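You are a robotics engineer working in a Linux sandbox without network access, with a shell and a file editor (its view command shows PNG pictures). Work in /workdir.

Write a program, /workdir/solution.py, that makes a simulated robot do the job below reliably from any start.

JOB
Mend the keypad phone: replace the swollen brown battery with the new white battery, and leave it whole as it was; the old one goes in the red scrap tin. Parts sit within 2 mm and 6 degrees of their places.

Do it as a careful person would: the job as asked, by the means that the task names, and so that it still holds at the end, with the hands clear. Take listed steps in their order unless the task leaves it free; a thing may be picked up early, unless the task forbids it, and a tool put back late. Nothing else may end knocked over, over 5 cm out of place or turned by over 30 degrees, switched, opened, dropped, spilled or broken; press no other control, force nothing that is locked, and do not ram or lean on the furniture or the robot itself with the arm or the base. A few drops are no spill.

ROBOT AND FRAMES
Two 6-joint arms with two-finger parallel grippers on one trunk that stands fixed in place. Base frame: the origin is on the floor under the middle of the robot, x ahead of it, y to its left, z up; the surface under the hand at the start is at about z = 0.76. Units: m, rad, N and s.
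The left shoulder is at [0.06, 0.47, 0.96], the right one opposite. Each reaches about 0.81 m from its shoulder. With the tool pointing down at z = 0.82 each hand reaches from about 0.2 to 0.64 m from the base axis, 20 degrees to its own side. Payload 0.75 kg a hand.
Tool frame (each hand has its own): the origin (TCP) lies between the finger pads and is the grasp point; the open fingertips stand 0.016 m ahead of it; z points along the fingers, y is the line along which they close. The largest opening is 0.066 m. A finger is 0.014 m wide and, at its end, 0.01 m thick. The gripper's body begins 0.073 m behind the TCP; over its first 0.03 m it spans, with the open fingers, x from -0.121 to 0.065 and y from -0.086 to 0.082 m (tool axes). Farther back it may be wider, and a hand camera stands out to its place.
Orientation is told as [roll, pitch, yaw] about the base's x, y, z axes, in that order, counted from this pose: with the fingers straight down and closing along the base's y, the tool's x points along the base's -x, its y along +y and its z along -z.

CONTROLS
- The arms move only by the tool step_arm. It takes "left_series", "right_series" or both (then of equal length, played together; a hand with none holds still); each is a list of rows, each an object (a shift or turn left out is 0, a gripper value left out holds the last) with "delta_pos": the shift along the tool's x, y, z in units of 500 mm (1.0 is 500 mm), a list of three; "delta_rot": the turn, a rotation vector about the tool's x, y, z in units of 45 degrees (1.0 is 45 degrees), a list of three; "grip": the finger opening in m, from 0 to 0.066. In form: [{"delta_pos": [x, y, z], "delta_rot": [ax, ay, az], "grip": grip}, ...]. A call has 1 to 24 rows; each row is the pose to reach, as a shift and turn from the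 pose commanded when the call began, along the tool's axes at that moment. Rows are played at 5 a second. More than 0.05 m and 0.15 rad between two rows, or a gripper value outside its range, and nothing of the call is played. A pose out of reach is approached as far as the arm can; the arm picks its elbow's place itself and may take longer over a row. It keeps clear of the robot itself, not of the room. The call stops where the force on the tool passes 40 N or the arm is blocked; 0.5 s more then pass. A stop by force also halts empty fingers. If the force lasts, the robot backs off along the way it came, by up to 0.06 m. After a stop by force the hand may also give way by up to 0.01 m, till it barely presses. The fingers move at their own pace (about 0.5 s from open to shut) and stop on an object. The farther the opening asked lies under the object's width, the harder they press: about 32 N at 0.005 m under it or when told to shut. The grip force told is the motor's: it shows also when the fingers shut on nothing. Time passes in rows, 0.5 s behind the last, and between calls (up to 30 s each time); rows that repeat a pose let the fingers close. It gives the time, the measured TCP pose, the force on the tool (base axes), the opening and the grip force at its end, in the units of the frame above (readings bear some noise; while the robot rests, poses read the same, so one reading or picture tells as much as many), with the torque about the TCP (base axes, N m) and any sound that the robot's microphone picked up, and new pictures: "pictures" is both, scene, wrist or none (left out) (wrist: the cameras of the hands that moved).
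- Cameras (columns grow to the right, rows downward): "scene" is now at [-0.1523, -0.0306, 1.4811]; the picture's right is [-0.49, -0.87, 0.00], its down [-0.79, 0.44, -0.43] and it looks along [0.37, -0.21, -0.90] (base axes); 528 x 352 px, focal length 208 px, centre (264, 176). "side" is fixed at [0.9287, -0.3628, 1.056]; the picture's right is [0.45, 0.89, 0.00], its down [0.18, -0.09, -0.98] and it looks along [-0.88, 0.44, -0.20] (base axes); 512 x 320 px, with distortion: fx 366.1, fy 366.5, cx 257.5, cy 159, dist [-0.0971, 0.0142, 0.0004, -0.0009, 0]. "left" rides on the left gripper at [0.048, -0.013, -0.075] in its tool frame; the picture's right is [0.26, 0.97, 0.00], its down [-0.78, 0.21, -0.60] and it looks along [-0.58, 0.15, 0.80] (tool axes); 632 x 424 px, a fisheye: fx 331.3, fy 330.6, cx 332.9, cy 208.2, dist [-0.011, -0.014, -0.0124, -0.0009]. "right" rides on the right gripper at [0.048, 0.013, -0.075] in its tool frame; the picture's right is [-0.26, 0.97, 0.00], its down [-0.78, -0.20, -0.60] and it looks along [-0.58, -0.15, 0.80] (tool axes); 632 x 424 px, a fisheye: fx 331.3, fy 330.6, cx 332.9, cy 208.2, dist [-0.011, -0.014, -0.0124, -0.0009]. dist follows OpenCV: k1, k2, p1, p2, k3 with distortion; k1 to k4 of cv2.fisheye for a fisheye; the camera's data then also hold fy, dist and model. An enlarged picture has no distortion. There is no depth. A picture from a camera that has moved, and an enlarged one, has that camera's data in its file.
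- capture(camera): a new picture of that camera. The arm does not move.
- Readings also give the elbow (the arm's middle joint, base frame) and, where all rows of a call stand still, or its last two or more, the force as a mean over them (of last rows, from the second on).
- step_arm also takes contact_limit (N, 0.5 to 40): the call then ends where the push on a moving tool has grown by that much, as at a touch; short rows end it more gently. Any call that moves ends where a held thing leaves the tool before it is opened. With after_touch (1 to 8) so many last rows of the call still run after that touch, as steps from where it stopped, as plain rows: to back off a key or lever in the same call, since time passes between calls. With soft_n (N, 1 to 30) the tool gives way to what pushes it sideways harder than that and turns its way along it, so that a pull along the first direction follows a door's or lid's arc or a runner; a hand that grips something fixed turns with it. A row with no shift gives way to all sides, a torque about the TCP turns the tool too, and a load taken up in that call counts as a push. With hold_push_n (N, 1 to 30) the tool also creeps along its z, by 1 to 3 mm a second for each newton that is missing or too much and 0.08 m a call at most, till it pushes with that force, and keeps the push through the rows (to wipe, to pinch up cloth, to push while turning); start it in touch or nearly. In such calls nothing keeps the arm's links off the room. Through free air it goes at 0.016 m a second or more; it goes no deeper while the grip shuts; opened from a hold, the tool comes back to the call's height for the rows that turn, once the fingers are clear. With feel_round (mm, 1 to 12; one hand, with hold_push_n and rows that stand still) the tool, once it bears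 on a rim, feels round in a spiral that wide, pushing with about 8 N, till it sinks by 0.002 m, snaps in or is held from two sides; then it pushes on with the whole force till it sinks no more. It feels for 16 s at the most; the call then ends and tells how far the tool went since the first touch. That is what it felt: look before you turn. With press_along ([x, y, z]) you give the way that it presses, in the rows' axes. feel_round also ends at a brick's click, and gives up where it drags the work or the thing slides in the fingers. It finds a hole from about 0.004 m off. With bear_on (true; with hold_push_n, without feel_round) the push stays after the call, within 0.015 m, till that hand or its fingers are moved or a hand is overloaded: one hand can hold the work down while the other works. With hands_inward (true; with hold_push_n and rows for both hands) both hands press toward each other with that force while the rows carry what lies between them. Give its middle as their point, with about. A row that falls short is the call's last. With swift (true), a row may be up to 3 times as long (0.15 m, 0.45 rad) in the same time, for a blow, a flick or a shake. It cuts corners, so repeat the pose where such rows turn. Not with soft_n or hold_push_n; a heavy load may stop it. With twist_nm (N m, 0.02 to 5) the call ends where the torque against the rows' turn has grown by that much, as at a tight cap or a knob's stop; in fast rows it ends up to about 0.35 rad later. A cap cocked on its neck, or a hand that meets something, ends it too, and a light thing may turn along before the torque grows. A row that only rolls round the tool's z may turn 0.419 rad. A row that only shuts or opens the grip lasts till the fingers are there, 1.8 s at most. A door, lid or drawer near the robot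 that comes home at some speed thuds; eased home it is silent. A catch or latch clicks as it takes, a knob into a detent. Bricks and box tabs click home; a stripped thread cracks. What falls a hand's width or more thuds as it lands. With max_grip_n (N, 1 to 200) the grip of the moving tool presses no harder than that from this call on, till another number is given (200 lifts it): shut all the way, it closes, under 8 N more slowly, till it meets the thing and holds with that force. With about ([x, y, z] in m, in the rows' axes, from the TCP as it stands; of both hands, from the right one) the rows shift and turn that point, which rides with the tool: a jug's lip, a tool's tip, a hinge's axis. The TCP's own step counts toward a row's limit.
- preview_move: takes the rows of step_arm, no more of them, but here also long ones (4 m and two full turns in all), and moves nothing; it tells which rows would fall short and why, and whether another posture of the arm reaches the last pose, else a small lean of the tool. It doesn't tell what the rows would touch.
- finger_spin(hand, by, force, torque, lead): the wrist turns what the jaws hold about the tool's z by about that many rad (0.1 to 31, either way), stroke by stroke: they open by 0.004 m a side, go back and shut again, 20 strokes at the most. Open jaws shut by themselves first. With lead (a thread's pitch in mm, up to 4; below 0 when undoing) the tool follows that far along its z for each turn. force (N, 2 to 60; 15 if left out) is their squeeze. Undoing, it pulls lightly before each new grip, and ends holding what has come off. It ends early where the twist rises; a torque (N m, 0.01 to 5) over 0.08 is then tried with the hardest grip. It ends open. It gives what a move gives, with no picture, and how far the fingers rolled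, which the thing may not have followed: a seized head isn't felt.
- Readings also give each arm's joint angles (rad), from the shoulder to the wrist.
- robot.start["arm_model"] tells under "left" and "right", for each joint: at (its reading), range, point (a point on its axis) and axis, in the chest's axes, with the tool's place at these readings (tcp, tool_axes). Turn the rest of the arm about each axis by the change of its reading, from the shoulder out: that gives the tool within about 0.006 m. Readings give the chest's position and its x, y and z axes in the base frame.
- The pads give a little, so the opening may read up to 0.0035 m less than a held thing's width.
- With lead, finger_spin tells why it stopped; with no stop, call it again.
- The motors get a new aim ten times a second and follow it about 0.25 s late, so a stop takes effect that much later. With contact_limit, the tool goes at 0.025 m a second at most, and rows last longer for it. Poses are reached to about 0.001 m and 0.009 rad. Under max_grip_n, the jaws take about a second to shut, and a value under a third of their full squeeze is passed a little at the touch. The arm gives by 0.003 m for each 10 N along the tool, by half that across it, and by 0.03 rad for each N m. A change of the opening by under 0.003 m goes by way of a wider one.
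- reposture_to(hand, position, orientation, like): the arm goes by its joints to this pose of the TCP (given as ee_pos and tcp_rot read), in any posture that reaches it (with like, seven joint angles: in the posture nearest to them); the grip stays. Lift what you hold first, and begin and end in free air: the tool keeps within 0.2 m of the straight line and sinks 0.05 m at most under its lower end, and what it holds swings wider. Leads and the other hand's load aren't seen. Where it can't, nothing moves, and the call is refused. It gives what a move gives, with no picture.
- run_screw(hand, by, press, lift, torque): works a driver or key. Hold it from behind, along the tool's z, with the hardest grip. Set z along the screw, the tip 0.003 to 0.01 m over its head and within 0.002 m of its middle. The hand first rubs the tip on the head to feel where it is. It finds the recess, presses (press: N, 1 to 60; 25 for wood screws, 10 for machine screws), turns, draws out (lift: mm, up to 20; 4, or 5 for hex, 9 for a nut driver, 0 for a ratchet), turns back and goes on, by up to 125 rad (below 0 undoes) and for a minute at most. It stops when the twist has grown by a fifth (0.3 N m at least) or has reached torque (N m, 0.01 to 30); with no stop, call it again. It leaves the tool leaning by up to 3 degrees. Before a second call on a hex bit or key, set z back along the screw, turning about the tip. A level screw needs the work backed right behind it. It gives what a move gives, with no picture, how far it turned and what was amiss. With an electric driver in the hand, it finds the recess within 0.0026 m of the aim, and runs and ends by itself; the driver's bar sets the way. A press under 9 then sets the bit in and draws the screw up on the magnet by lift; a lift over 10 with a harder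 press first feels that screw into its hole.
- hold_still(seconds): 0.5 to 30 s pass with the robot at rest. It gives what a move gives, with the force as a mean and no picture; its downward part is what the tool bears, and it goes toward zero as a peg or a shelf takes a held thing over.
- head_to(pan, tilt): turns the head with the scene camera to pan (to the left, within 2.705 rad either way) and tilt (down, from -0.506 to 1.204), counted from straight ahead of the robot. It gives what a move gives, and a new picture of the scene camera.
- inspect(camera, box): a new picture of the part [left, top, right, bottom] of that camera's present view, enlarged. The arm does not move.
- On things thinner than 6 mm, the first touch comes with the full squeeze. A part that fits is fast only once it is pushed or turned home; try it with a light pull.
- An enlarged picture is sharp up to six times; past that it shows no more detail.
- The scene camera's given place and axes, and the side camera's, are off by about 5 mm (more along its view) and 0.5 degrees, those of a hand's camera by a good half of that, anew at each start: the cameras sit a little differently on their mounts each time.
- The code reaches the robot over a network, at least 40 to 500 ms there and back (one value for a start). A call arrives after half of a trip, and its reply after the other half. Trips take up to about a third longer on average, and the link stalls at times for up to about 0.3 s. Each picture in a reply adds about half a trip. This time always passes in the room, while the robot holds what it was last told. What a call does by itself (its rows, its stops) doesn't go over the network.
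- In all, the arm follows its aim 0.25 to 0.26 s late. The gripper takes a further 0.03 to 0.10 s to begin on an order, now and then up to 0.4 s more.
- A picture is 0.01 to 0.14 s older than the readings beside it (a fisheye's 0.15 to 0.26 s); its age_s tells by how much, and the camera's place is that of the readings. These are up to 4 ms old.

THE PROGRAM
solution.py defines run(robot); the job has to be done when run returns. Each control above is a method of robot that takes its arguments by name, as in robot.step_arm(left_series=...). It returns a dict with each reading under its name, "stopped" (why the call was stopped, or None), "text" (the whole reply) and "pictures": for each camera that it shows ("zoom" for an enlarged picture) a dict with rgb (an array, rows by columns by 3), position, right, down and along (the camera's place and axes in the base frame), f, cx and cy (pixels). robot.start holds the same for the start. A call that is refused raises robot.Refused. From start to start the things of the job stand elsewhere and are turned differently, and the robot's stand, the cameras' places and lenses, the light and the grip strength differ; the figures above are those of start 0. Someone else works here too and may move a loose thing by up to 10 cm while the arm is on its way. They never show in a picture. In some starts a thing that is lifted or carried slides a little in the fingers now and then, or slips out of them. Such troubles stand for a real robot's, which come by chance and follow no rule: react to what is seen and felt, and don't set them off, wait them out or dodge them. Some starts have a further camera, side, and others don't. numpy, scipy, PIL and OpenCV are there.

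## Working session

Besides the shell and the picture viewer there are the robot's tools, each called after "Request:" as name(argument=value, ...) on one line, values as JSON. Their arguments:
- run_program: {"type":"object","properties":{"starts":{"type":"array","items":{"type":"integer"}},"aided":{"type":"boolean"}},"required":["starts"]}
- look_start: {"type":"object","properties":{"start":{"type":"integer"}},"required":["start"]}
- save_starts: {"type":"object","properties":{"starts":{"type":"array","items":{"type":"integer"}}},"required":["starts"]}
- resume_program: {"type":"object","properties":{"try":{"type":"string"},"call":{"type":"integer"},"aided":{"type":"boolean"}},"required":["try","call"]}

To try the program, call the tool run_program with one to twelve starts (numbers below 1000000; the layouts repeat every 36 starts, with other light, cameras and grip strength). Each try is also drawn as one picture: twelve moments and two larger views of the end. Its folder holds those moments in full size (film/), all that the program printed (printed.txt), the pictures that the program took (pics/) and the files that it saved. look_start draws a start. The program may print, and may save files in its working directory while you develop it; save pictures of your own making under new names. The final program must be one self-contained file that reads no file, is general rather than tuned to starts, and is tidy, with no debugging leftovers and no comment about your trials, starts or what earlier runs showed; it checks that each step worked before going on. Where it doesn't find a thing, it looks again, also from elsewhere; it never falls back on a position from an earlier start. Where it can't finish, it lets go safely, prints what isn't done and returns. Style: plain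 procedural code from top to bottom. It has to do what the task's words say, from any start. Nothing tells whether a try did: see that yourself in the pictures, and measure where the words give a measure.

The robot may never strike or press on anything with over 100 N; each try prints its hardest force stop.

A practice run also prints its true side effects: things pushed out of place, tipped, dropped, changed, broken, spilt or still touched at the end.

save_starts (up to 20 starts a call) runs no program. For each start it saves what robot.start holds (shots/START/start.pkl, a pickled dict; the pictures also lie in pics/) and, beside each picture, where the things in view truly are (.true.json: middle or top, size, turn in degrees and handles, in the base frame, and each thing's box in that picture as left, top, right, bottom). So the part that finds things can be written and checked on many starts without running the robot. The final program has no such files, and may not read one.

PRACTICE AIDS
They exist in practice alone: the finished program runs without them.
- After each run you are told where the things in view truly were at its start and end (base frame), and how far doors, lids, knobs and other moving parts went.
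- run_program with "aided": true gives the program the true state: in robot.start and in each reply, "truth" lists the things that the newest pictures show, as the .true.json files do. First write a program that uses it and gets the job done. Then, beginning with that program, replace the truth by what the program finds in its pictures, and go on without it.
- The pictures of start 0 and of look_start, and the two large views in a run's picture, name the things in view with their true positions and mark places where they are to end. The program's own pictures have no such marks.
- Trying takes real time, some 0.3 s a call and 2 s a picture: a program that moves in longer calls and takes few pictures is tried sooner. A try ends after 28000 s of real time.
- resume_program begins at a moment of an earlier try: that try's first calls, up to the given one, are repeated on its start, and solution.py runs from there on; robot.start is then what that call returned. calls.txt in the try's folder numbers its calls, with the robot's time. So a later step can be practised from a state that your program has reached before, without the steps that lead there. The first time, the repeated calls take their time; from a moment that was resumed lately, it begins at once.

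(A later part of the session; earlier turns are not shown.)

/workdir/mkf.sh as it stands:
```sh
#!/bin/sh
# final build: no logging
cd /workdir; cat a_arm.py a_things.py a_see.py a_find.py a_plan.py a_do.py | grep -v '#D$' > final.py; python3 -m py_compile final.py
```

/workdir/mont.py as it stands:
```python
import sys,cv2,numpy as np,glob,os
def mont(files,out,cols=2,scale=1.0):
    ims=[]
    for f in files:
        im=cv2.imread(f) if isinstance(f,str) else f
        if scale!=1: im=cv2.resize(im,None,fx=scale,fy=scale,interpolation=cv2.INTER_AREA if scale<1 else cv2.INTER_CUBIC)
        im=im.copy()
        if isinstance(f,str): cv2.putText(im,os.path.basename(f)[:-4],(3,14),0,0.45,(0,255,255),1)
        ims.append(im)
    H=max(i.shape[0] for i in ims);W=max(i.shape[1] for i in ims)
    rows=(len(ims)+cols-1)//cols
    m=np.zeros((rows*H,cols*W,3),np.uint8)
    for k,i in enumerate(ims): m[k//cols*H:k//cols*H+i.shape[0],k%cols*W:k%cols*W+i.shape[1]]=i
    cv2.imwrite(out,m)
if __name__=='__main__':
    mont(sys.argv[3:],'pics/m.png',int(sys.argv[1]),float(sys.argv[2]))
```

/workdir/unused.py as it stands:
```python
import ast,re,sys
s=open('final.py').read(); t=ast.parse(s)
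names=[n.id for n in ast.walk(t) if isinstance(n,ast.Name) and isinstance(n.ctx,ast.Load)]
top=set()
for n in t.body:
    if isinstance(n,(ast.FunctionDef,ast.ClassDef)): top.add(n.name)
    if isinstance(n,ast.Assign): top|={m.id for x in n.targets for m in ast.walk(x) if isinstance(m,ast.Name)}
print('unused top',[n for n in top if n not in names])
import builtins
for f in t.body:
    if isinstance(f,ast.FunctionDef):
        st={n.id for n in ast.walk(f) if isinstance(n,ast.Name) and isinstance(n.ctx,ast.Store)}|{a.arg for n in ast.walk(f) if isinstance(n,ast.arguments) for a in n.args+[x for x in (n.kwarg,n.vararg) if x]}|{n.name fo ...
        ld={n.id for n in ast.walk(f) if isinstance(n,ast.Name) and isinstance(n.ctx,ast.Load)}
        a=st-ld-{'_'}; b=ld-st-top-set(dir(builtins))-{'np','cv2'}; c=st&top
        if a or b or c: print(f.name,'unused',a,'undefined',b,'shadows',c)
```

```bash
cd /workdir && python3 mont.py 3 0.75 runs/057_start93/seen042.jpg runs/057_start200/seen033.jpg runs/057_start200/seen055.jpg runs/057_start97/seen054.jpg runs/057_start97/seen056.jpg runs/057_start97/seen057.jpg; grep "truth new" runs/057_start200/out.txt | uniq; grep "truth new" runs/057_start93/out.txt | uniq;  grep "truth red" runs/057_start97/out.txt | uniq
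```

```text
      truth new white battery [0.422, 0.09, 0.763] -100.0 0
      truth new white battery [0.473, 0.114, 0.763] -100.0 0
      truth new white battery [0.412, 0.035, 0.763] -33.0 0
      truth new white battery [0.51, -0.158, 0.763] -74.0 0
      truth new white battery [0.384, 0.001, 0.77] -32.0 0
      truth new white battery [0.385, 0.001, 0.77] -33.0 0
      truth new white battery [0.308, -0.021, 0.77] -4.0 0
      truth new white battery [0.417, 0.121, 0.763] 47.0 0
      truth new white battery [0.405, 0.08, 0.763] -26.0 0
      truth new white battery [0.448, 0.134, 0.763] -26.0 0
      truth new white battery [0.375, 0.028, 0.77] -95.0 0
      truth new white battery [0.364, 0.035, 0.77] -11.0 0
      truth new white battery [0.364, 0.036, 0.77] -11.0 0
      truth red scrap tin [0.438, -0.165, 0.774] -141.0 0
```

View /workdir/pics/m.png

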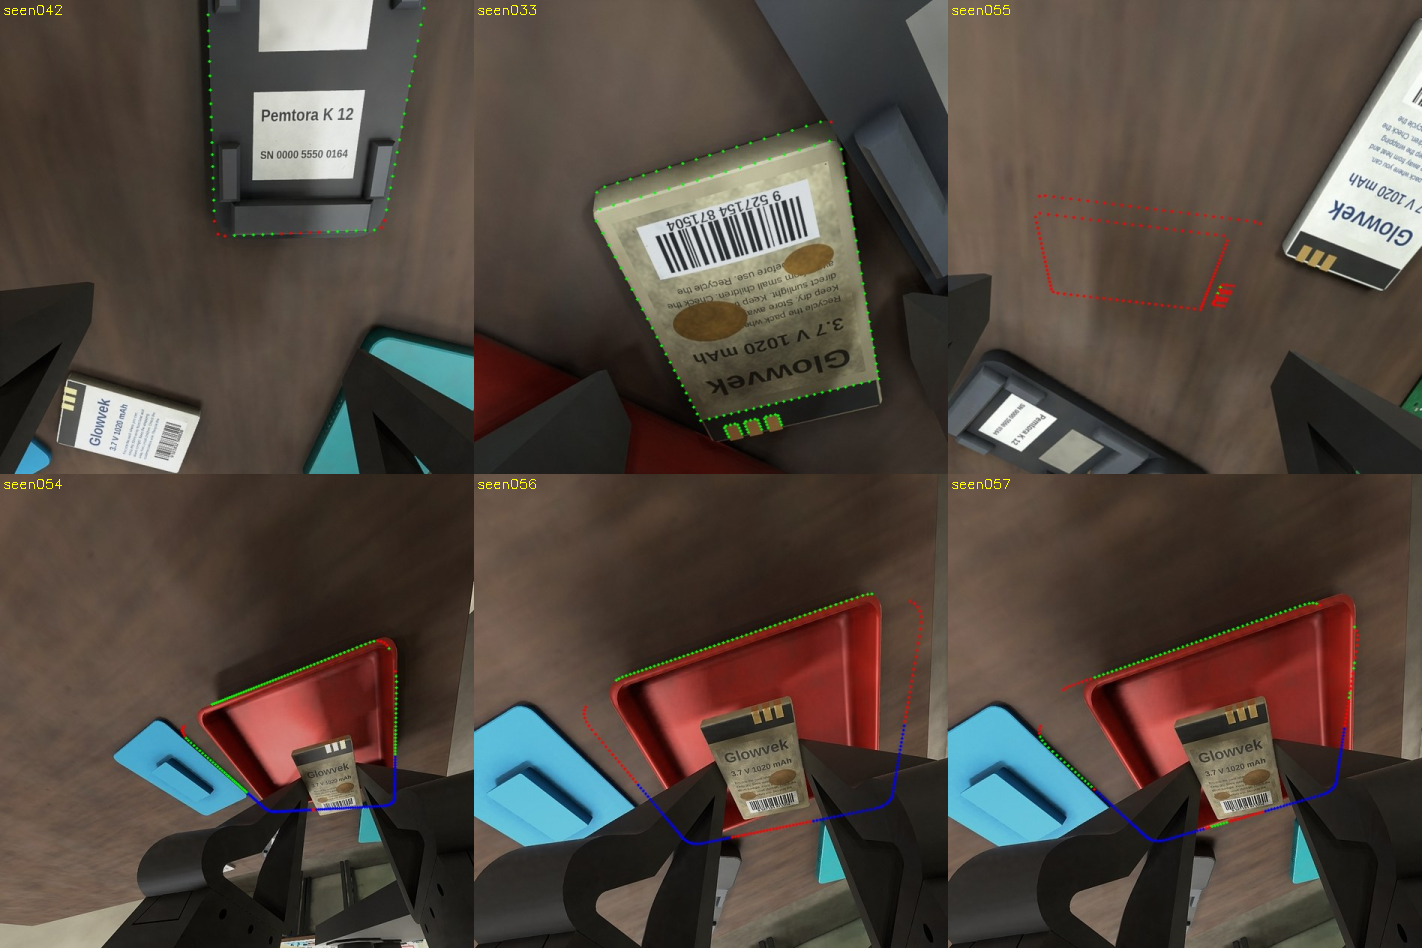

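```bash
cd /workdir && ./mkf.sh && python3 unused.py; awk 'length>120' final.py; cp final.py solution.py; grep -n "log(\|seen(\|#D\|LOG\|open(" solution.py; wc -l solution.py; mkdir -p old/v11; cp a_*.py final.py old/v11/
```

```text
unused top ['run']
find_camera unused {'eye'} undefined set() shadows set()
sight unused {None} undefined set() shadows set()
479:    C[..., 0] = np.log(C[..., 0])
1460 solution.py
```

Request:
run_program(starts=[324,325,326,327,328,329,330,331,332,333,334,335])

```text
start 324: the program ran to its end; ended at 415 s after 180 calls; force stops 0; side effects: none; picture: runs/058_start324/film.png
truly, at the start (base frame, m): black keypad phone middle [0.432, -0.051, 0.768], turned -119.0 degrees; new white battery middle [0.302, -0.066, 0.763], turned 111.0 degrees; teal battery cover middle [0.415, -0.042, 0.772], turned -119.0 degrees; tin top [0.342, -0.183, 0.764], turned -106.0 degrees; battery rest middle [0.295, 0.046, 0.766], turned -96.0 degrees; red scrap tin middle [0.342, -0.183, 0.774], turned -106.0 degrees; charging board middle [0.55, -0.01, 0.763], turned -86.0 degrees; power bank button middle [0.614, -0.145, 0.779], slid to -0.0 (shut 0.0, open 0.002); cordless soldering iron middle [0.692, -0.215, 0.786], turned 0.0 degrees; soldering iron rest middle [0.674, -0.215, 0.774], turned 0.0 degrees; red opened phone middle [0.535, 0.32, 0.764], turned -90.0 degrees; hot plate dial middle [0.685, 0.172, 0.788], turned to -50.0 degrees (shut -50.0, open 50.0); wireless power bank middle [0.695, -0.12, 0.769], turned -90.0 degrees; charger power button middle [0.677, -0.032, 0.785], slid to -0.0 (shut 0.0, open 0.002)
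truly, at the end (base frame, m): black keypad phone middle [0.432, -0.051, 0.768], turned -119.0 degrees; new white battery middle [0.415, -0.041, 0.77], turned -119.0 degrees; teal battery cover middle [0.415, -0.042, 0.772], turned -118.0 degrees; swollen brown battery middle [0.351, -0.185, 0.767], turned 162.0 degrees; tin top [0.349, -0.182, 0.764], turned -106.0 degrees; red scrap tin middle [0.349, -0.182, 0.774], turned -106.0 degrees; red opened phone middle [0.535, 0.32, 0.764], turned -90.0 degrees; battery rest middle [0.295, 0.046, 0.766], turned -96.0 degrees; power bank button middle [0.614, -0.145, 0.779], slid to -0.0 (shut 0.0, open 0.002); cordless soldering iron middle [0.692, -0.215, 0.786], turned 0.0 degrees; hot plate power button middle [0.693, 0.298, 0.791], slid to -0.0 (shut 0.0, open 0.002); gold back cover middle [0.68, 0.405, 0.763], turned -4.0 degrees
truly, parts that move: power bank button slides from 0 (shut) to 2 (open) mm: -0 at the start, -0 to -0 on the way, -0 at the end; hot plate dial turns from -50 (shut) to 50 (open) degrees: -50 at the start, -50 to -50 on the way, -50 at the end; charger power button slides from 0 (shut) to 2 (open) mm: -0 at the start, -0 to -0 on the way, -0 at the end; hot plate power button slides from 0 (shut) to 2 (open) mm: -0 at the start, -0 to -0 on the way, -0 at the end; charger lid turns from 0 (shut) to 105 (open) degrees: -0 at the start, -0 to -0 on the way, -0 at the end
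The phone is mended.

start 325: the program ran to its end; ended at 527 s after 228 calls; force stops 0; side effects: none; picture: runs/058_start325/film.png
truly, at the start (base frame, m): black keypad phone middle [0.436, 0.109, 0.768], turned -104.0 degrees; new white battery middle [0.313, -0.134, 0.763], turned 70.0 degrees; teal battery cover middle [0.418, 0.114, 0.772], turned -104.0 degrees; tin top [0.468, -0.162, 0.764], turned -121.0 degrees; red scrap tin middle [0.468, -0.162, 0.774], turned -121.0 degrees; battery rest middle [0.484, -0.001, 0.766], turned -107.0 degrees
truly, at the end (base frame, m): black keypad phone middle [0.436, 0.107, 0.768], turned -106.0 degrees; new white battery middle [0.417, 0.112, 0.77], turned -106.0 degrees; teal battery cover middle [0.418, 0.112, 0.772], turned -106.0 degrees; swollen brown battery middle [0.471, -0.159, 0.767], turned 172.0 degrees; tin top [0.468, -0.162, 0.764], turned -121.0 degrees; red scrap tin middle [0.468, -0.162, 0.774], turned -121.0 degrees; red opened phone middle [0.585, 0.27, 0.764], turned -90.0 degrees; soldering iron power button middle [0.675, -0.265, 0.796], slid to -0.0 (shut 0.0, open 0.002); power bank button middle [0.664, -0.195, 0.779], slid to -0.0 (shut 0.0, open 0.002)
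truly, parts that move: soldering iron power button slides from 0 (shut) to 2 (open) mm: -0 at the start, -0 to -0 on the way, -0 at the end; power bank button slides from 0 (shut) to 2 (open) mm: -0 at the start, -0 to -0 on the way, -0 at the end; hot plate dial turns from -50 (shut) to 50 (open) degrees: -50 at the start, -50 to -50 on the way, -50 at the end; charger power button slides from 0 (shut) to 2 (open) mm: -0 at the start, -0 to -0 on the way, -0 at the end; charger lid turns from 0 (shut) to 105 (open) degrees: -0 at the start, -0 to -0 on the way, -0 at the end; hot plate power button slides from 0 (shut) to 2 (open) mm: -0 at the start, -0 to -0 on the way, -0 at the end
The phone is mended.

start 326: the program ran to its end; ended at 492 s after 221 calls; force stops 0; side effects: none; picture: runs/058_start326/film.png
truly, at the start (base frame, m): black keypad phone middle [0.403, -0.037, 0.768], turned -81.0 degrees; new white battery middle [0.415, 0.163, 0.763], turned 50.0 degrees; teal battery cover middle [0.385, -0.04, 0.772], turned -81.0 degrees; tin top [0.338, -0.184, 0.764], turned -101.0 degrees; red scrap tin middle [0.338, -0.184, 0.774], turned -101.0 degrees; battery rest middle [0.31, 0.079, 0.766], turned -105.0 degrees; power bank button middle [0.614, -0.145, 0.779], slid to -0.0 (shut 0.0, open 0.002); charging board middle [0.55, -0.01, 0.763], turned -86.0 degrees; cordless soldering iron middle [0.693, -0.215, 0.786], turned 0.0 degrees; soldering iron rest middle [0.674, -0.215, 0.774], turned 0.0 degrees; wireless power bank middle [0.695, -0.12, 0.769], turned -90.0 degrees
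truly, at the end (base frame, m): black keypad phone middle [0.404, -0.041, 0.768], turned -84.0 degrees; new white battery middle [0.384, -0.043, 0.77], turned -84.0 degrees; teal battery cover middle [0.385, -0.043, 0.772], turned -83.0 degrees; swollen brown battery middle [0.346, -0.182, 0.767], turned -169.0 degrees; tin top [0.345, -0.181, 0.764], turned -100.0 degrees; red scrap tin middle [0.345, -0.181, 0.774], turned -100.0 degrees; red opened phone middle [0.535, 0.32, 0.764], turned -90.0 degrees; battery rest middle [0.31, 0.079, 0.766], turned -105.0 degrees; power bank button middle [0.614, -0.145, 0.779], slid to -0.0 (shut 0.0, open 0.002); cordless soldering iron middle [0.693, -0.215, 0.786], turned 0.0 degrees; hot plate power button middle [0.693, 0.298, 0.791], slid to -0.0 (shut 0.0, open 0.002); gold back cover middle [0.68, 0.405, 0.763], turned -4.0 degrees
truly, parts that move: power bank button slides from 0 (shut) to 2 (open) mm: -0 at the start, -0 to -0 on the way, -0 at the end; hot plate power button slides from 0 (shut) to 2 (open) mm: -0 at the start, -0 to -0 on the way, -0 at the end; soldering iron power button slides from 0 (shut) to 2 (open) mm: -0 at the start, -0 to -0 on the way, -0 at the end; charger power button slides from 0 (shut) to 2 (open) mm: -0 at the start, -0 to -0 on the way, -0 at the end; charger lid turns from 0 (shut) to 105 (open) degrees: -0 at the start, -0 to -0 on the way, -0 at the end; hot plate dial turns from -50 (shut) to 50 (open) degrees: -50 at the start, -50 to -50 on the way, -50 at the end
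The phone is mended.

start 327: the program ran to its end; ended at 714 s after 291 calls; force stops 0; side effects: none; picture: runs/058_start327/film.png
truly, at the start (base frame, m): black keypad phone middle [0.476, -0.069, 0.768], turned -125.0 degrees; new white battery middle [0.531, 0.109, 0.765], turned -51.0 degrees; teal battery cover middle [0.461, -0.058, 0.772], turned -125.0 degrees; tin top [0.384, -0.135, 0.764], turned 56.0 degrees; red scrap tin middle [0.384, -0.135, 0.774], turned 56.0 degrees; battery rest middle [0.557, 0.046, 0.766], turned -111.0 degrees
truly, at the end (base frame, m): black keypad phone middle [0.479, -0.066, 0.768], turned -125.0 degrees; new white battery middle [0.464, -0.055, 0.77], turned -125.0 degrees; teal battery cover middle [0.464, -0.055, 0.772], turned -125.0 degrees; swollen brown battery middle [0.382, -0.136, 0.767], turned -35.0 degrees; tin top [0.384, -0.135, 0.764], turned 56.0 degrees; red scrap tin middle [0.384, -0.135, 0.774], turned 56.0 degrees; soldering iron power button middle [0.573, -0.382, 0.796], slid to -0.0 (shut 0.0, open 0.002); cordless soldering iron middle [0.621, -0.429, 0.786], turned -45.0 degrees; power bank button middle [0.615, -0.324, 0.779], slid to -0.0 (shut 0.0, open 0.002); soldering iron rest middle [0.607, -0.416, 0.774], turned -45.0 degrees; wireless power bank middle [0.69, -0.364, 0.769], turned -135.0 degrees
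truly, parts that move: soldering iron power button slides from 0 (shut) to 2 (open) mm: -0 at the start, -0 to -0 on the way, -0 at the end; power bank button slides from 0 (shut) to 2 (open) mm: -0 at the start, -0 to -0 on the way, -0 at the end; charger power button slides from 0 (shut) to 2 (open) mm: -0 at the start, -0 to -0 on the way, -0 at the end; charger lid turns from 0 (shut) to 105 (open) degrees: -0 at the start, -0 to -0 on the way, -0 at the end; hot plate dial turns from -50 (shut) to 50 (open) degrees: -50 at the start, -50 to -50 on the way, -50 at the end
Setback: the right arm stopped short: stopped in row 5 (right hand): the held thing left the tool; the commanded pose is now the measured one
Setback: the right arm stopped short: stopped in row 13 (right hand): the held thing left the tool; the commanded pose is now the measured one
The phone is mended.

start 328: the program ran to its end; ended at 614 s after 221 calls; force stops 0; side effects: none; picture: runs/058_start328/film.png
truly, at the start (base frame, m): black keypad phone middle [0.426, -0.034, 0.768], turned -89.0 degrees; new white battery middle [0.38, 0.137, 0.766], turned -16.0 degrees; teal battery cover middle [0.408, -0.035, 0.772], turned -89.0 degrees; tin top [0.393, -0.138, 0.764], turned -97.0 degrees; red scrap tin middle [0.393, -0.138, 0.774], turned -97.0 degrees; soldering iron power button middle [0.675, -0.165, 0.796], slid to -0.0 (shut 0.0, open 0.002); cordless soldering iron middle [0.742, -0.165, 0.786], turned 0.0 degrees; power bank button middle [0.664, -0.095, 0.779], slid to -0.0 (shut 0.0, open 0.002); soldering iron rest middle [0.724, -0.165, 0.774], turned 0.0 degrees; battery rest middle [0.438, 0.132, 0.766], turned -75.0 degrees; charging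 board middle [0.6, 0.04, 0.763], turned -86.0 degrees; wireless power bank middle [0.745, -0.07, 0.769], turned -90.0 degrees
truly, at the end (base frame, m): black keypad phone middle [0.426, -0.032, 0.768], turned -86.0 degrees; new white battery middle [0.406, -0.034, 0.77], turned -86.0 degrees; teal battery cover middle [0.408, -0.033, 0.772], turned -86.0 degrees; swollen brown battery middle [0.389, -0.134, 0.767], turned -7.0 degrees; tin top [0.392, -0.136, 0.764], turned -97.0 degrees; red scrap tin middle [0.392, -0.136, 0.774], turned -97.0 degrees; battery rest middle [0.438, 0.132, 0.766], turned -75.0 degrees; red opened phone middle [0.585, 0.37, 0.764], turned -90.0 degrees
truly, parts that move: soldering iron power button slides from 0 (shut) to 2 (open) mm: -0 at the start, -0 to -0 on the way, -0 at the end; power bank button slides from 0 (shut) to 2 (open) mm: -0 at the start, -0 to -0 on the way, -0 at the end; charger power button slides from 0 (shut) to 2 (open) mm: -0 at the start, -0 to -0 on the way, -0 at the end; charger lid turns from 0 (shut) to 105 (open) degrees: -0 at the start, -0 to -0 on the way, -0 at the end; hot plate dial turns from -50 (shut) to 50 (open) degrees: -50 at the start, -50 to -50 on the way, -50 at the end
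The phone is mended.

start 329: the program ran to its end; ended at 708 s after 277 calls; force stops 0; side effects: none; picture: runs/058_start329/film.png
truly, at the start (base frame, m): black keypad phone middle [0.424, -0.063, 0.768], turned -96.0 degrees; new white battery middle [0.473, 0.147, 0.763], turned -133.0 degrees; teal battery cover middle [0.406, -0.061, 0.772], turned -96.0 degrees; tin top [0.477, -0.191, 0.764], turned -106.0 degrees; red scrap tin middle [0.477, -0.191, 0.774], turned -106.0 degrees; battery rest middle [0.551, -0.015, 0.766], turned -96.0 degrees; soldering iron power button middle [0.725, -0.215, 0.796], slid to -0.0 (shut 0.0, open 0.002); power bank button middle [0.714, -0.145, 0.779], slid to -0.0 (shut 0.0, open 0.002); cordless soldering iron middle [0.792, -0.215, 0.786], turned 0.0 degrees; charging board middle [0.65, -0.01, 0.763], turned -86.0 degrees
truly, at the end (base frame, m): black keypad phone middle [0.428, -0.062, 0.768], turned -94.0 degrees; new white battery middle [0.408, -0.06, 0.77], turned -94.0 degrees; teal battery cover middle [0.409, -0.06, 0.772], turned -94.0 degrees; swollen brown battery middle [0.481, -0.189, 0.767], turned -174.0 degrees; tin top [0.478, -0.191, 0.764], turned -106.0 degrees; red scrap tin middle [0.478, -0.191, 0.774], turned -106.0 degrees; red opened phone middle [0.635, 0.32, 0.764], turned -90.0 degrees
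truly, parts that move: soldering iron power button slides from 0 (shut) to 2 (open) mm: -0 at the start, -0 to -0 on the way, -0 at the end; power bank button slides from 0 (shut) to 2 (open) mm: -0 at the start, -0 to -0 on the way, -0 at the end; charger lid turns from 0 (shut) to 105 (open) degrees: -0 at the start, -0 to -0 on the way, -0 at the end; hot plate dial turns from -50 (shut) to 50 (open) degrees: -50 at the start, -50 to -50 on the way, -50 at the end; hot plate power button slides from 0 (shut) to 2 (open) mm: -0 at the start, -0 to -0 on the way, -0 at the end
Setback: the phone is not where it was
Setback: the phone is not where it was
Setback: the phone is not where it was
Setback: the new battery is not where it was
The phone is mended.

start 330: the program ran to its end; ended at 482 s after 225 calls; force stops 0; side effects: none; picture: runs/058_start330/film.png
truly, at the start (base frame, m): black keypad phone middle [0.365, -0.085, 0.768], turned -86.0 degrees; new white battery middle [0.382, 0.06, 0.766], turned -96.0 degrees; teal battery cover middle [0.346, -0.087, 0.772], turned -86.0 degrees; tin top [0.357, -0.182, 0.764], turned -86.0 degrees; red scrap tin middle [0.357, -0.182, 0.774], turned -86.0 degrees; battery rest middle [0.333, 0.084, 0.766], turned -86.0 degrees; cordless soldering iron middle [0.743, -0.215, 0.786], turned 0.0 degrees; soldering iron rest middle [0.724, -0.215, 0.774], turned 0.0 degrees; charging board middle [0.6, -0.01, 0.763], turned -86.0 degrees
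truly, at the end (base frame, m): black keypad phone middle [0.365, -0.081, 0.768], turned -87.0 degrees; new white battery middle [0.345, -0.083, 0.77], turned -87.0 degrees; teal battery cover middle [0.347, -0.082, 0.772], turned -87.0 degrees; swollen brown battery middle [0.358, -0.179, 0.767], turned 162.0 degrees; tin top [0.357, -0.182, 0.764], turned -86.0 degrees; red scrap tin middle [0.357, -0.182, 0.774], turned -86.0 degrees; battery rest middle [0.333, 0.084, 0.766], turned -86.0 degrees; red opened phone middle [0.585, 0.32, 0.764], turned -90.0 degrees
truly, parts that move: power bank button slides from 0 (shut) to 2 (open) mm: -0 at the start, -0 to -0 on the way, -0 at the end; charger power button slides from 0 (shut) to 2 (open) mm: -0 at the start, -0 to -0 on the way, -0 at the end; charger lid turns from 0 (shut) to 105 (open) degrees: -0 at the start, -0 to -0 on the way, -0 at the end; hot plate dial turns from -50 (shut) to 50 (open) degrees: -50 at the start, -50 to -50 on the way, -50 at the end
The phone is mended.

start 331: the program ran to its end; ended at 427 s after 163 calls; force stops 0; side effects: none; picture: runs/058_start331/film.png
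truly, at the start (base frame, m): black keypad phone middle [0.409, 0.026, 0.768], turned -45.0 degrees; new white battery middle [0.433, 0.109, 0.767], turned 3.0 degrees; teal battery cover middle [0.396, 0.013, 0.772], turned -45.0 degrees; tin top [0.464, -0.116, 0.764], turned -86.0 degrees; red scrap tin middle [0.464, -0.116, 0.774], turned -86.0 degrees; power bank button middle [0.664, -0.095, 0.779], slid to -0.0 (shut 0.0, open 0.002); charging board middle [0.6, 0.04, 0.763], turned -86.0 degrees; battery rest middle [0.451, 0.151, 0.766], turned -76.0 degrees; cordless soldering iron middle [0.743, -0.165, 0.786], turned 0.0 degrees; soldering iron rest middle [0.724, -0.165, 0.774], turned 0.0 degrees; wireless power bank middle [0.745, -0.07, 0.769], turned -90.0 degrees; charger power button middle [0.727, 0.018, 0.785], slid to -0.0 (shut 0.0, open 0.002)
truly, at the end (base frame, m): black keypad phone middle [0.41, 0.022, 0.768], turned -45.0 degrees; new white battery middle [0.396, 0.008, 0.77], turned -45.0 degrees; teal battery cover middle [0.397, 0.008, 0.772], turned -44.0 degrees; swollen brown battery middle [0.466, -0.119, 0.767], turned 4.0 degrees; tin top [0.464, -0.116, 0.764], turned -86.0 degrees; battery rest middle [0.451, 0.151, 0.766], turned -76.0 degrees; red opened phone middle [0.585, 0.37, 0.764], turned -90.0 degrees; red scrap tin middle [0.464, -0.116, 0.774], turned -86.0 degrees
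truly, parts that move: power bank button slides from 0 (shut) to 2 (open) mm: -0 at the start, -0 to -0 on the way, -0 at the end; charger power button slides from 0 (shut) to 2 (open) mm: -0 at the start, -0 to -0 on the way, -0 at the end; hot plate dial turns from -50 (shut) to 50 (open) degrees: -50 at the start, -50 to -50 on the way, -50 at the end; charger lid turns from 0 (shut) to 105 (open) degrees: -0 at the start, -0 to -0 on the way, -0 at the end; soldering iron power button slides from 0 (shut) to 2 (open) mm: -0 at the start, -0 to -0 on the way, -0 at the end
The phone is mended.

start 332: the program ran to its end; ended at 542 s after 231 calls; force stops 0; side effects: none; picture: runs/058_start332/film.png
truly, at the start (base frame, m): black keypad phone middle [0.35, -0.011, 0.768], turned -118.0 degrees; new white battery middle [0.491, 0.028, 0.763], turned -53.0 degrees; teal battery cover middle [0.333, -0.003, 0.772], turned -118.0 degrees; tin top [0.395, -0.135, 0.764], turned -100.0 degrees; red scrap tin middle [0.395, -0.135, 0.774], turned -100.0 degrees; battery rest middle [0.431, 0.143, 0.766], turned -61.0 degrees; soldering iron power button middle [0.675, -0.165, 0.796], slid to -0.0 (shut 0.0, open 0.002); power bank button middle [0.664, -0.095, 0.779], slid to -0.0 (shut 0.0, open 0.002); charging board middle [0.6, 0.04, 0.763], turned -86.0 degrees
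truly, at the end (base frame, m): black keypad phone middle [0.348, -0.001, 0.768], turned -117.0 degrees; new white battery middle [0.331, 0.009, 0.77], turned -117.0 degrees; teal battery cover middle [0.332, 0.008, 0.772], turned -117.0 degrees; swollen brown battery middle [0.392, -0.131, 0.767], turned 171.0 degrees; tin top [0.396, -0.134, 0.764], turned -100.0 degrees; red scrap tin middle [0.396, -0.134, 0.774], turned -100.0 degrees; battery rest middle [0.431, 0.143, 0.766], turned -61.0 degrees; red opened phone middle [0.585, 0.37, 0.764], turned -90.0 degrees
truly, parts that move: soldering iron power button slides from 0 (shut) to 2 (open) mm: -0 at the start, -0 to -0 on the way, -0 at the end; power bank button slides from 0 (shut) to 2 (open) mm: -0 at the start, -0 to -0 on the way, -0 at the end; charger power button slides from 0 (shut) to 2 (open) mm: -0 at the start, -0 to -0 on the way, -0 at the end; charger lid turns from 0 (shut) to 105 (open) degrees: -0 at the start, -0 to -0 on the way, -0 at the end; hot plate dial turns from -50 (shut) to 50 (open) degrees: -50 at the start, -50 to -50 on the way, -50 at the end
Setback: the new battery is not where it was
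The phone is mended.

start 333: the program ran to its end; ended at 815 s after 364 calls; force stops 0; side effects: none; picture: runs/058_start333/film.png
truly, at the start (base frame, m): black keypad phone middle [0.393, -0.058, 0.768], turned -101.0 degrees; new white battery middle [0.433, 0.087, 0.766], turned -147.0 degrees; teal battery cover middle [0.375, -0.055, 0.772], turned -101.0 degrees; tin top [0.327, -0.176, 0.764], turned -77.0 degrees; battery rest middle [0.395, 0.058, 0.766], turned -62.0 degrees; red scrap tin middle [0.327, -0.176, 0.774], turned -77.0 degrees; charging board middle [0.55, -0.01, 0.763], turned -86.0 degrees; red opened phone middle [0.535, 0.32, 0.764], turned -90.0 degrees; charger power button middle [0.677, -0.032, 0.785], slid to -0.0 (shut 0.0, open 0.002); hot plate dial middle [0.685, 0.172, 0.788], turned to -50.0 degrees (shut -50.0, open 50.0); power bank button middle [0.614, -0.145, 0.779], slid to -0.0 (shut 0.0, open 0.002); battery charger middle [0.725, 0.0, 0.774], turned -90.0 degrees; charger lid middle [0.737, 0.001, 0.793], turned to -0.0 degrees (shut 0.0, open 105.0); hot plate power button middle [0.693, 0.298, 0.791], slid to -0.0 (shut 0.0, open 0.002)
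truly, at the end (base frame, m): black keypad phone middle [0.394, -0.056, 0.768], turned -102.0 degrees; new white battery middle [0.375, -0.051, 0.77], turned -102.0 degrees; teal battery cover middle [0.376, -0.052, 0.772], turned -102.0 degrees; swollen brown battery middle [0.327, -0.175, 0.767], turned 171.0 degrees; tin top [0.326, -0.176, 0.764], turned -77.0 degrees; red scrap tin middle [0.326, -0.176, 0.774], turned -77.0 degrees; red opened phone middle [0.535, 0.32, 0.764], turned -90.0 degrees; battery rest middle [0.427, 0.069, 0.766], turned -62.0 degrees; power bank button middle [0.614, -0.145, 0.779], slid to -0.0 (shut 0.0, open 0.002); cordless soldering iron middle [0.692, -0.215, 0.786], turned 0.0 degrees; hot plate power button middle [0.693, 0.298, 0.791], slid to -0.0 (shut 0.0, open 0.002); gold back cover middle [0.68, 0.405, 0.763], turned -4.0 degrees
truly, parts that move: charger power button slides from 0 (shut) to 2 (open) mm: -0 at the start, -0 to -0 on the way, -0 at the end; hot plate dial turns from -50 (shut) to 50 (open) degrees: -50 at the start, -50 to -50 on the way, -50 at the end; power bank button slides from 0 (shut) to 2 (open) mm: -0 at the start, -0 to -0 on the way, -0 at the end; charger lid turns from 0 (shut) to 105 (open) degrees: -0 at the start, -0 to -0 on the way, -0 at the end; hot plate power button slides from 0 (shut) to 2 (open) mm: -0 at the start, -0 to -0 on the way, -0 at the end; soldering iron power button slides from 0 (shut) to 2 (open) mm: -0 at the start, -0 to -0 on the way, -0 at the end
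Setback: the fingers do not get down to the new battery
Setback: the fingers missed the new battery
Setback: the fingers do not get down to the new battery
Setback: the fingers do not get down to the new battery
Setback: the left arm stopped short: stopped in row 10 (left hand): the held thing left the tool; the commanded pose is now the measured one
Setback: the left arm stopped short: stopped in row 12 (left hand): the held thing left the tool; the commanded pose is now the measured one
Setback: the new battery lies otherwise than it seemed
Setback: the right arm stopped short: stopped in row 7 (right hand): the held thing left the tool; the commanded pose is now the measured one
The phone is mended.

start 334: the program ran to its end; ended at 739 s after 300 calls; force stops 0; side effects: none; picture: runs/058_start334/film.png
truly, at the start (base frame, m): black keypad phone middle [0.341, -0.015, 0.768], turned -70.0 degrees; new white battery middle [0.287, 0.116, 0.763], turned 162.0 degrees; teal battery cover middle [0.324, -0.022, 0.772], turned -70.0 degrees; tin top [0.458, -0.148, 0.764], turned -97.0 degrees; red scrap tin middle [0.458, -0.148, 0.774], turned -97.0 degrees; battery rest middle [0.484, 0.06, 0.766], turned -67.0 degrees; cordless soldering iron middle [0.743, -0.165, 0.786], turned 0.0 degrees; charging board middle [0.6, 0.04, 0.763], turned -86.0 degrees; soldering iron rest middle [0.724, -0.165, 0.774], turned 0.0 degrees; red opened phone middle [0.585, 0.37, 0.764], turned -90.0 degrees; wireless power bank middle [0.745, -0.07, 0.769], turned -90.0 degrees
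truly, at the end (base frame, m): black keypad phone middle [0.344, -0.009, 0.768], turned -74.0 degrees; new white battery middle [0.324, -0.014, 0.77], turned -74.0 degrees; teal battery cover middle [0.326, -0.014, 0.772], turned -74.0 degrees; swollen brown battery middle [0.465, -0.147, 0.767], turned -29.0 degrees; tin top [0.461, -0.147, 0.764], turned -97.0 degrees; red scrap tin middle [0.461, -0.147, 0.774], turned -97.0 degrees; red opened phone middle [0.585, 0.37, 0.764], turned -90.0 degrees; battery rest middle [0.484, 0.06, 0.766], turned -67.0 degrees
truly, parts that move: power bank button slides from 0 (shut) to 2 (open) mm: -0 at the start, -0 to -0 on the way, -0 at the end; charger power button slides from 0 (shut) to 2 (open) mm: -0 at the start, -0 to -0 on the way, -0 at the end; charger lid turns from 0 (shut) to 105 (open) degrees: -0 at the start, -0 to -0 on the way, -0 at the end; hot plate dial turns from -50 (shut) to 50 (open) degrees: -50 at the start, -50 to -50 on the way, -50 at the end
Setback: the right arm stopped short: stopped in row 10 (right hand): the held thing left the tool; the commanded pose is now the measured one
Setback: the right arm stopped short: stopped in row 9 (right hand): the held thing left the tool; the commanded pose is now the measured one
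Setback: the right arm stopped short: stopped in row 10 (right hand): the held thing left the tool; the commanded pose is now the measured one
The phone is mended.

start 335: the program ran to its end; ended at 508 s after 228 calls; force stops 0; side effects: none; picture: runs/058_start335/film.png
truly, at the start (base frame, m): black keypad phone middle [0.407, -0.015, 0.768], turned -91.0 degrees; new white battery middle [0.422, 0.146, 0.765], turned 54.0 degrees; teal battery cover middle [0.388, -0.015, 0.772], turned -91.0 degrees; tin top [0.349, -0.126, 0.764], turned -112.0 degrees; battery rest middle [0.448, 0.098, 0.766], turned -66.0 degrees; red scrap tin middle [0.349, -0.126, 0.774], turned -112.0 degrees; charging board middle [0.6, 0.04, 0.763], turned -86.0 degrees; red opened phone middle [0.585, 0.37, 0.764], turned -90.0 degrees
truly, at the end (base frame, m): black keypad phone middle [0.404, -0.006, 0.768], turned -87.0 degrees; new white battery middle [0.384, -0.007, 0.77], turned -87.0 degrees; teal battery cover middle [0.385, -0.007, 0.772], turned -86.0 degrees; swollen brown battery middle [0.346, -0.128, 0.767], turned -21.0 degrees; tin top [0.349, -0.126, 0.764], turned -112.0 degrees; red scrap tin middle [0.349, -0.126, 0.774], turned -112.0 degrees; red opened phone middle [0.585, 0.37, 0.764], turned -90.0 degrees; battery rest middle [0.45, 0.101, 0.766], turned -67.0 degrees
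truly, parts that move: power bank button slides from 0 (shut) to 2 (open) mm: -0 at the start, -0 to -0 on the way, -0 at the end; soldering iron power button slides from 0 (shut) to 2 (open) mm: -0 at the start, -0 to -0 on the way, -0 at the end; charger power button slides from 0 (shut) to 2 (open) mm: -0 at the start, -0 to -0 on the way, -0 at the end; charger lid turns from 0 (shut) to 105 (open) degrees: -0 at the start, -0 to -0 on the way, -0 at the end; hot plate dial turns from -50 (shut) to 50 (open) degrees: -50 at the start, -50 to -50 on the way, -50 at the end; hot plate power button slides from 0 (shut) to 2 (open) mm: -0 at the start, -0 to -0 on the way, -0 at the end
The phone is mended.
```

```bash
cd /workdir; cmp solution.py final.py && echo same; wc -l solution.py; ls runs | tail -15; for s in 329 333; do echo == $s; cat runs/058_start$s/printed.txt; done
```

```text
same
1460 solution.py
057_start97
057_start98
057_start99
058_start324
058_start325
058_start326
058_start327
058_start328
058_start329
058_start330
058_start331
058_start332
058_start333
058_start334
058_start335
== 329
Setback: the phone is not where it was
Setback: the phone is not where it was
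Setback: the phone is not where it was
Setback: the new battery is not where it was
The phone is mended.
== 333
Setback: the fingers do not get down to the new battery
Setback: the fingers missed the new battery
Setback: the fingers do not get down to the new battery
Setback: the fingers do not get down to the new battery
Setback: the left arm stopped short: stopped in row 10 (left hand): the held thing left the tool; the commanded pose is now the measured one
Setback: the left arm stopped short: stopped in row 12 (left hand): the held thing left the tool; the commanded pose is now the measured one
Setback: the new battery lies otherwise than it seemed
Setback: the right arm stopped short: stopped in row 7 (right hand): the held thing left the tool; the commanded pose is now the measured one
The phone is mended.
```

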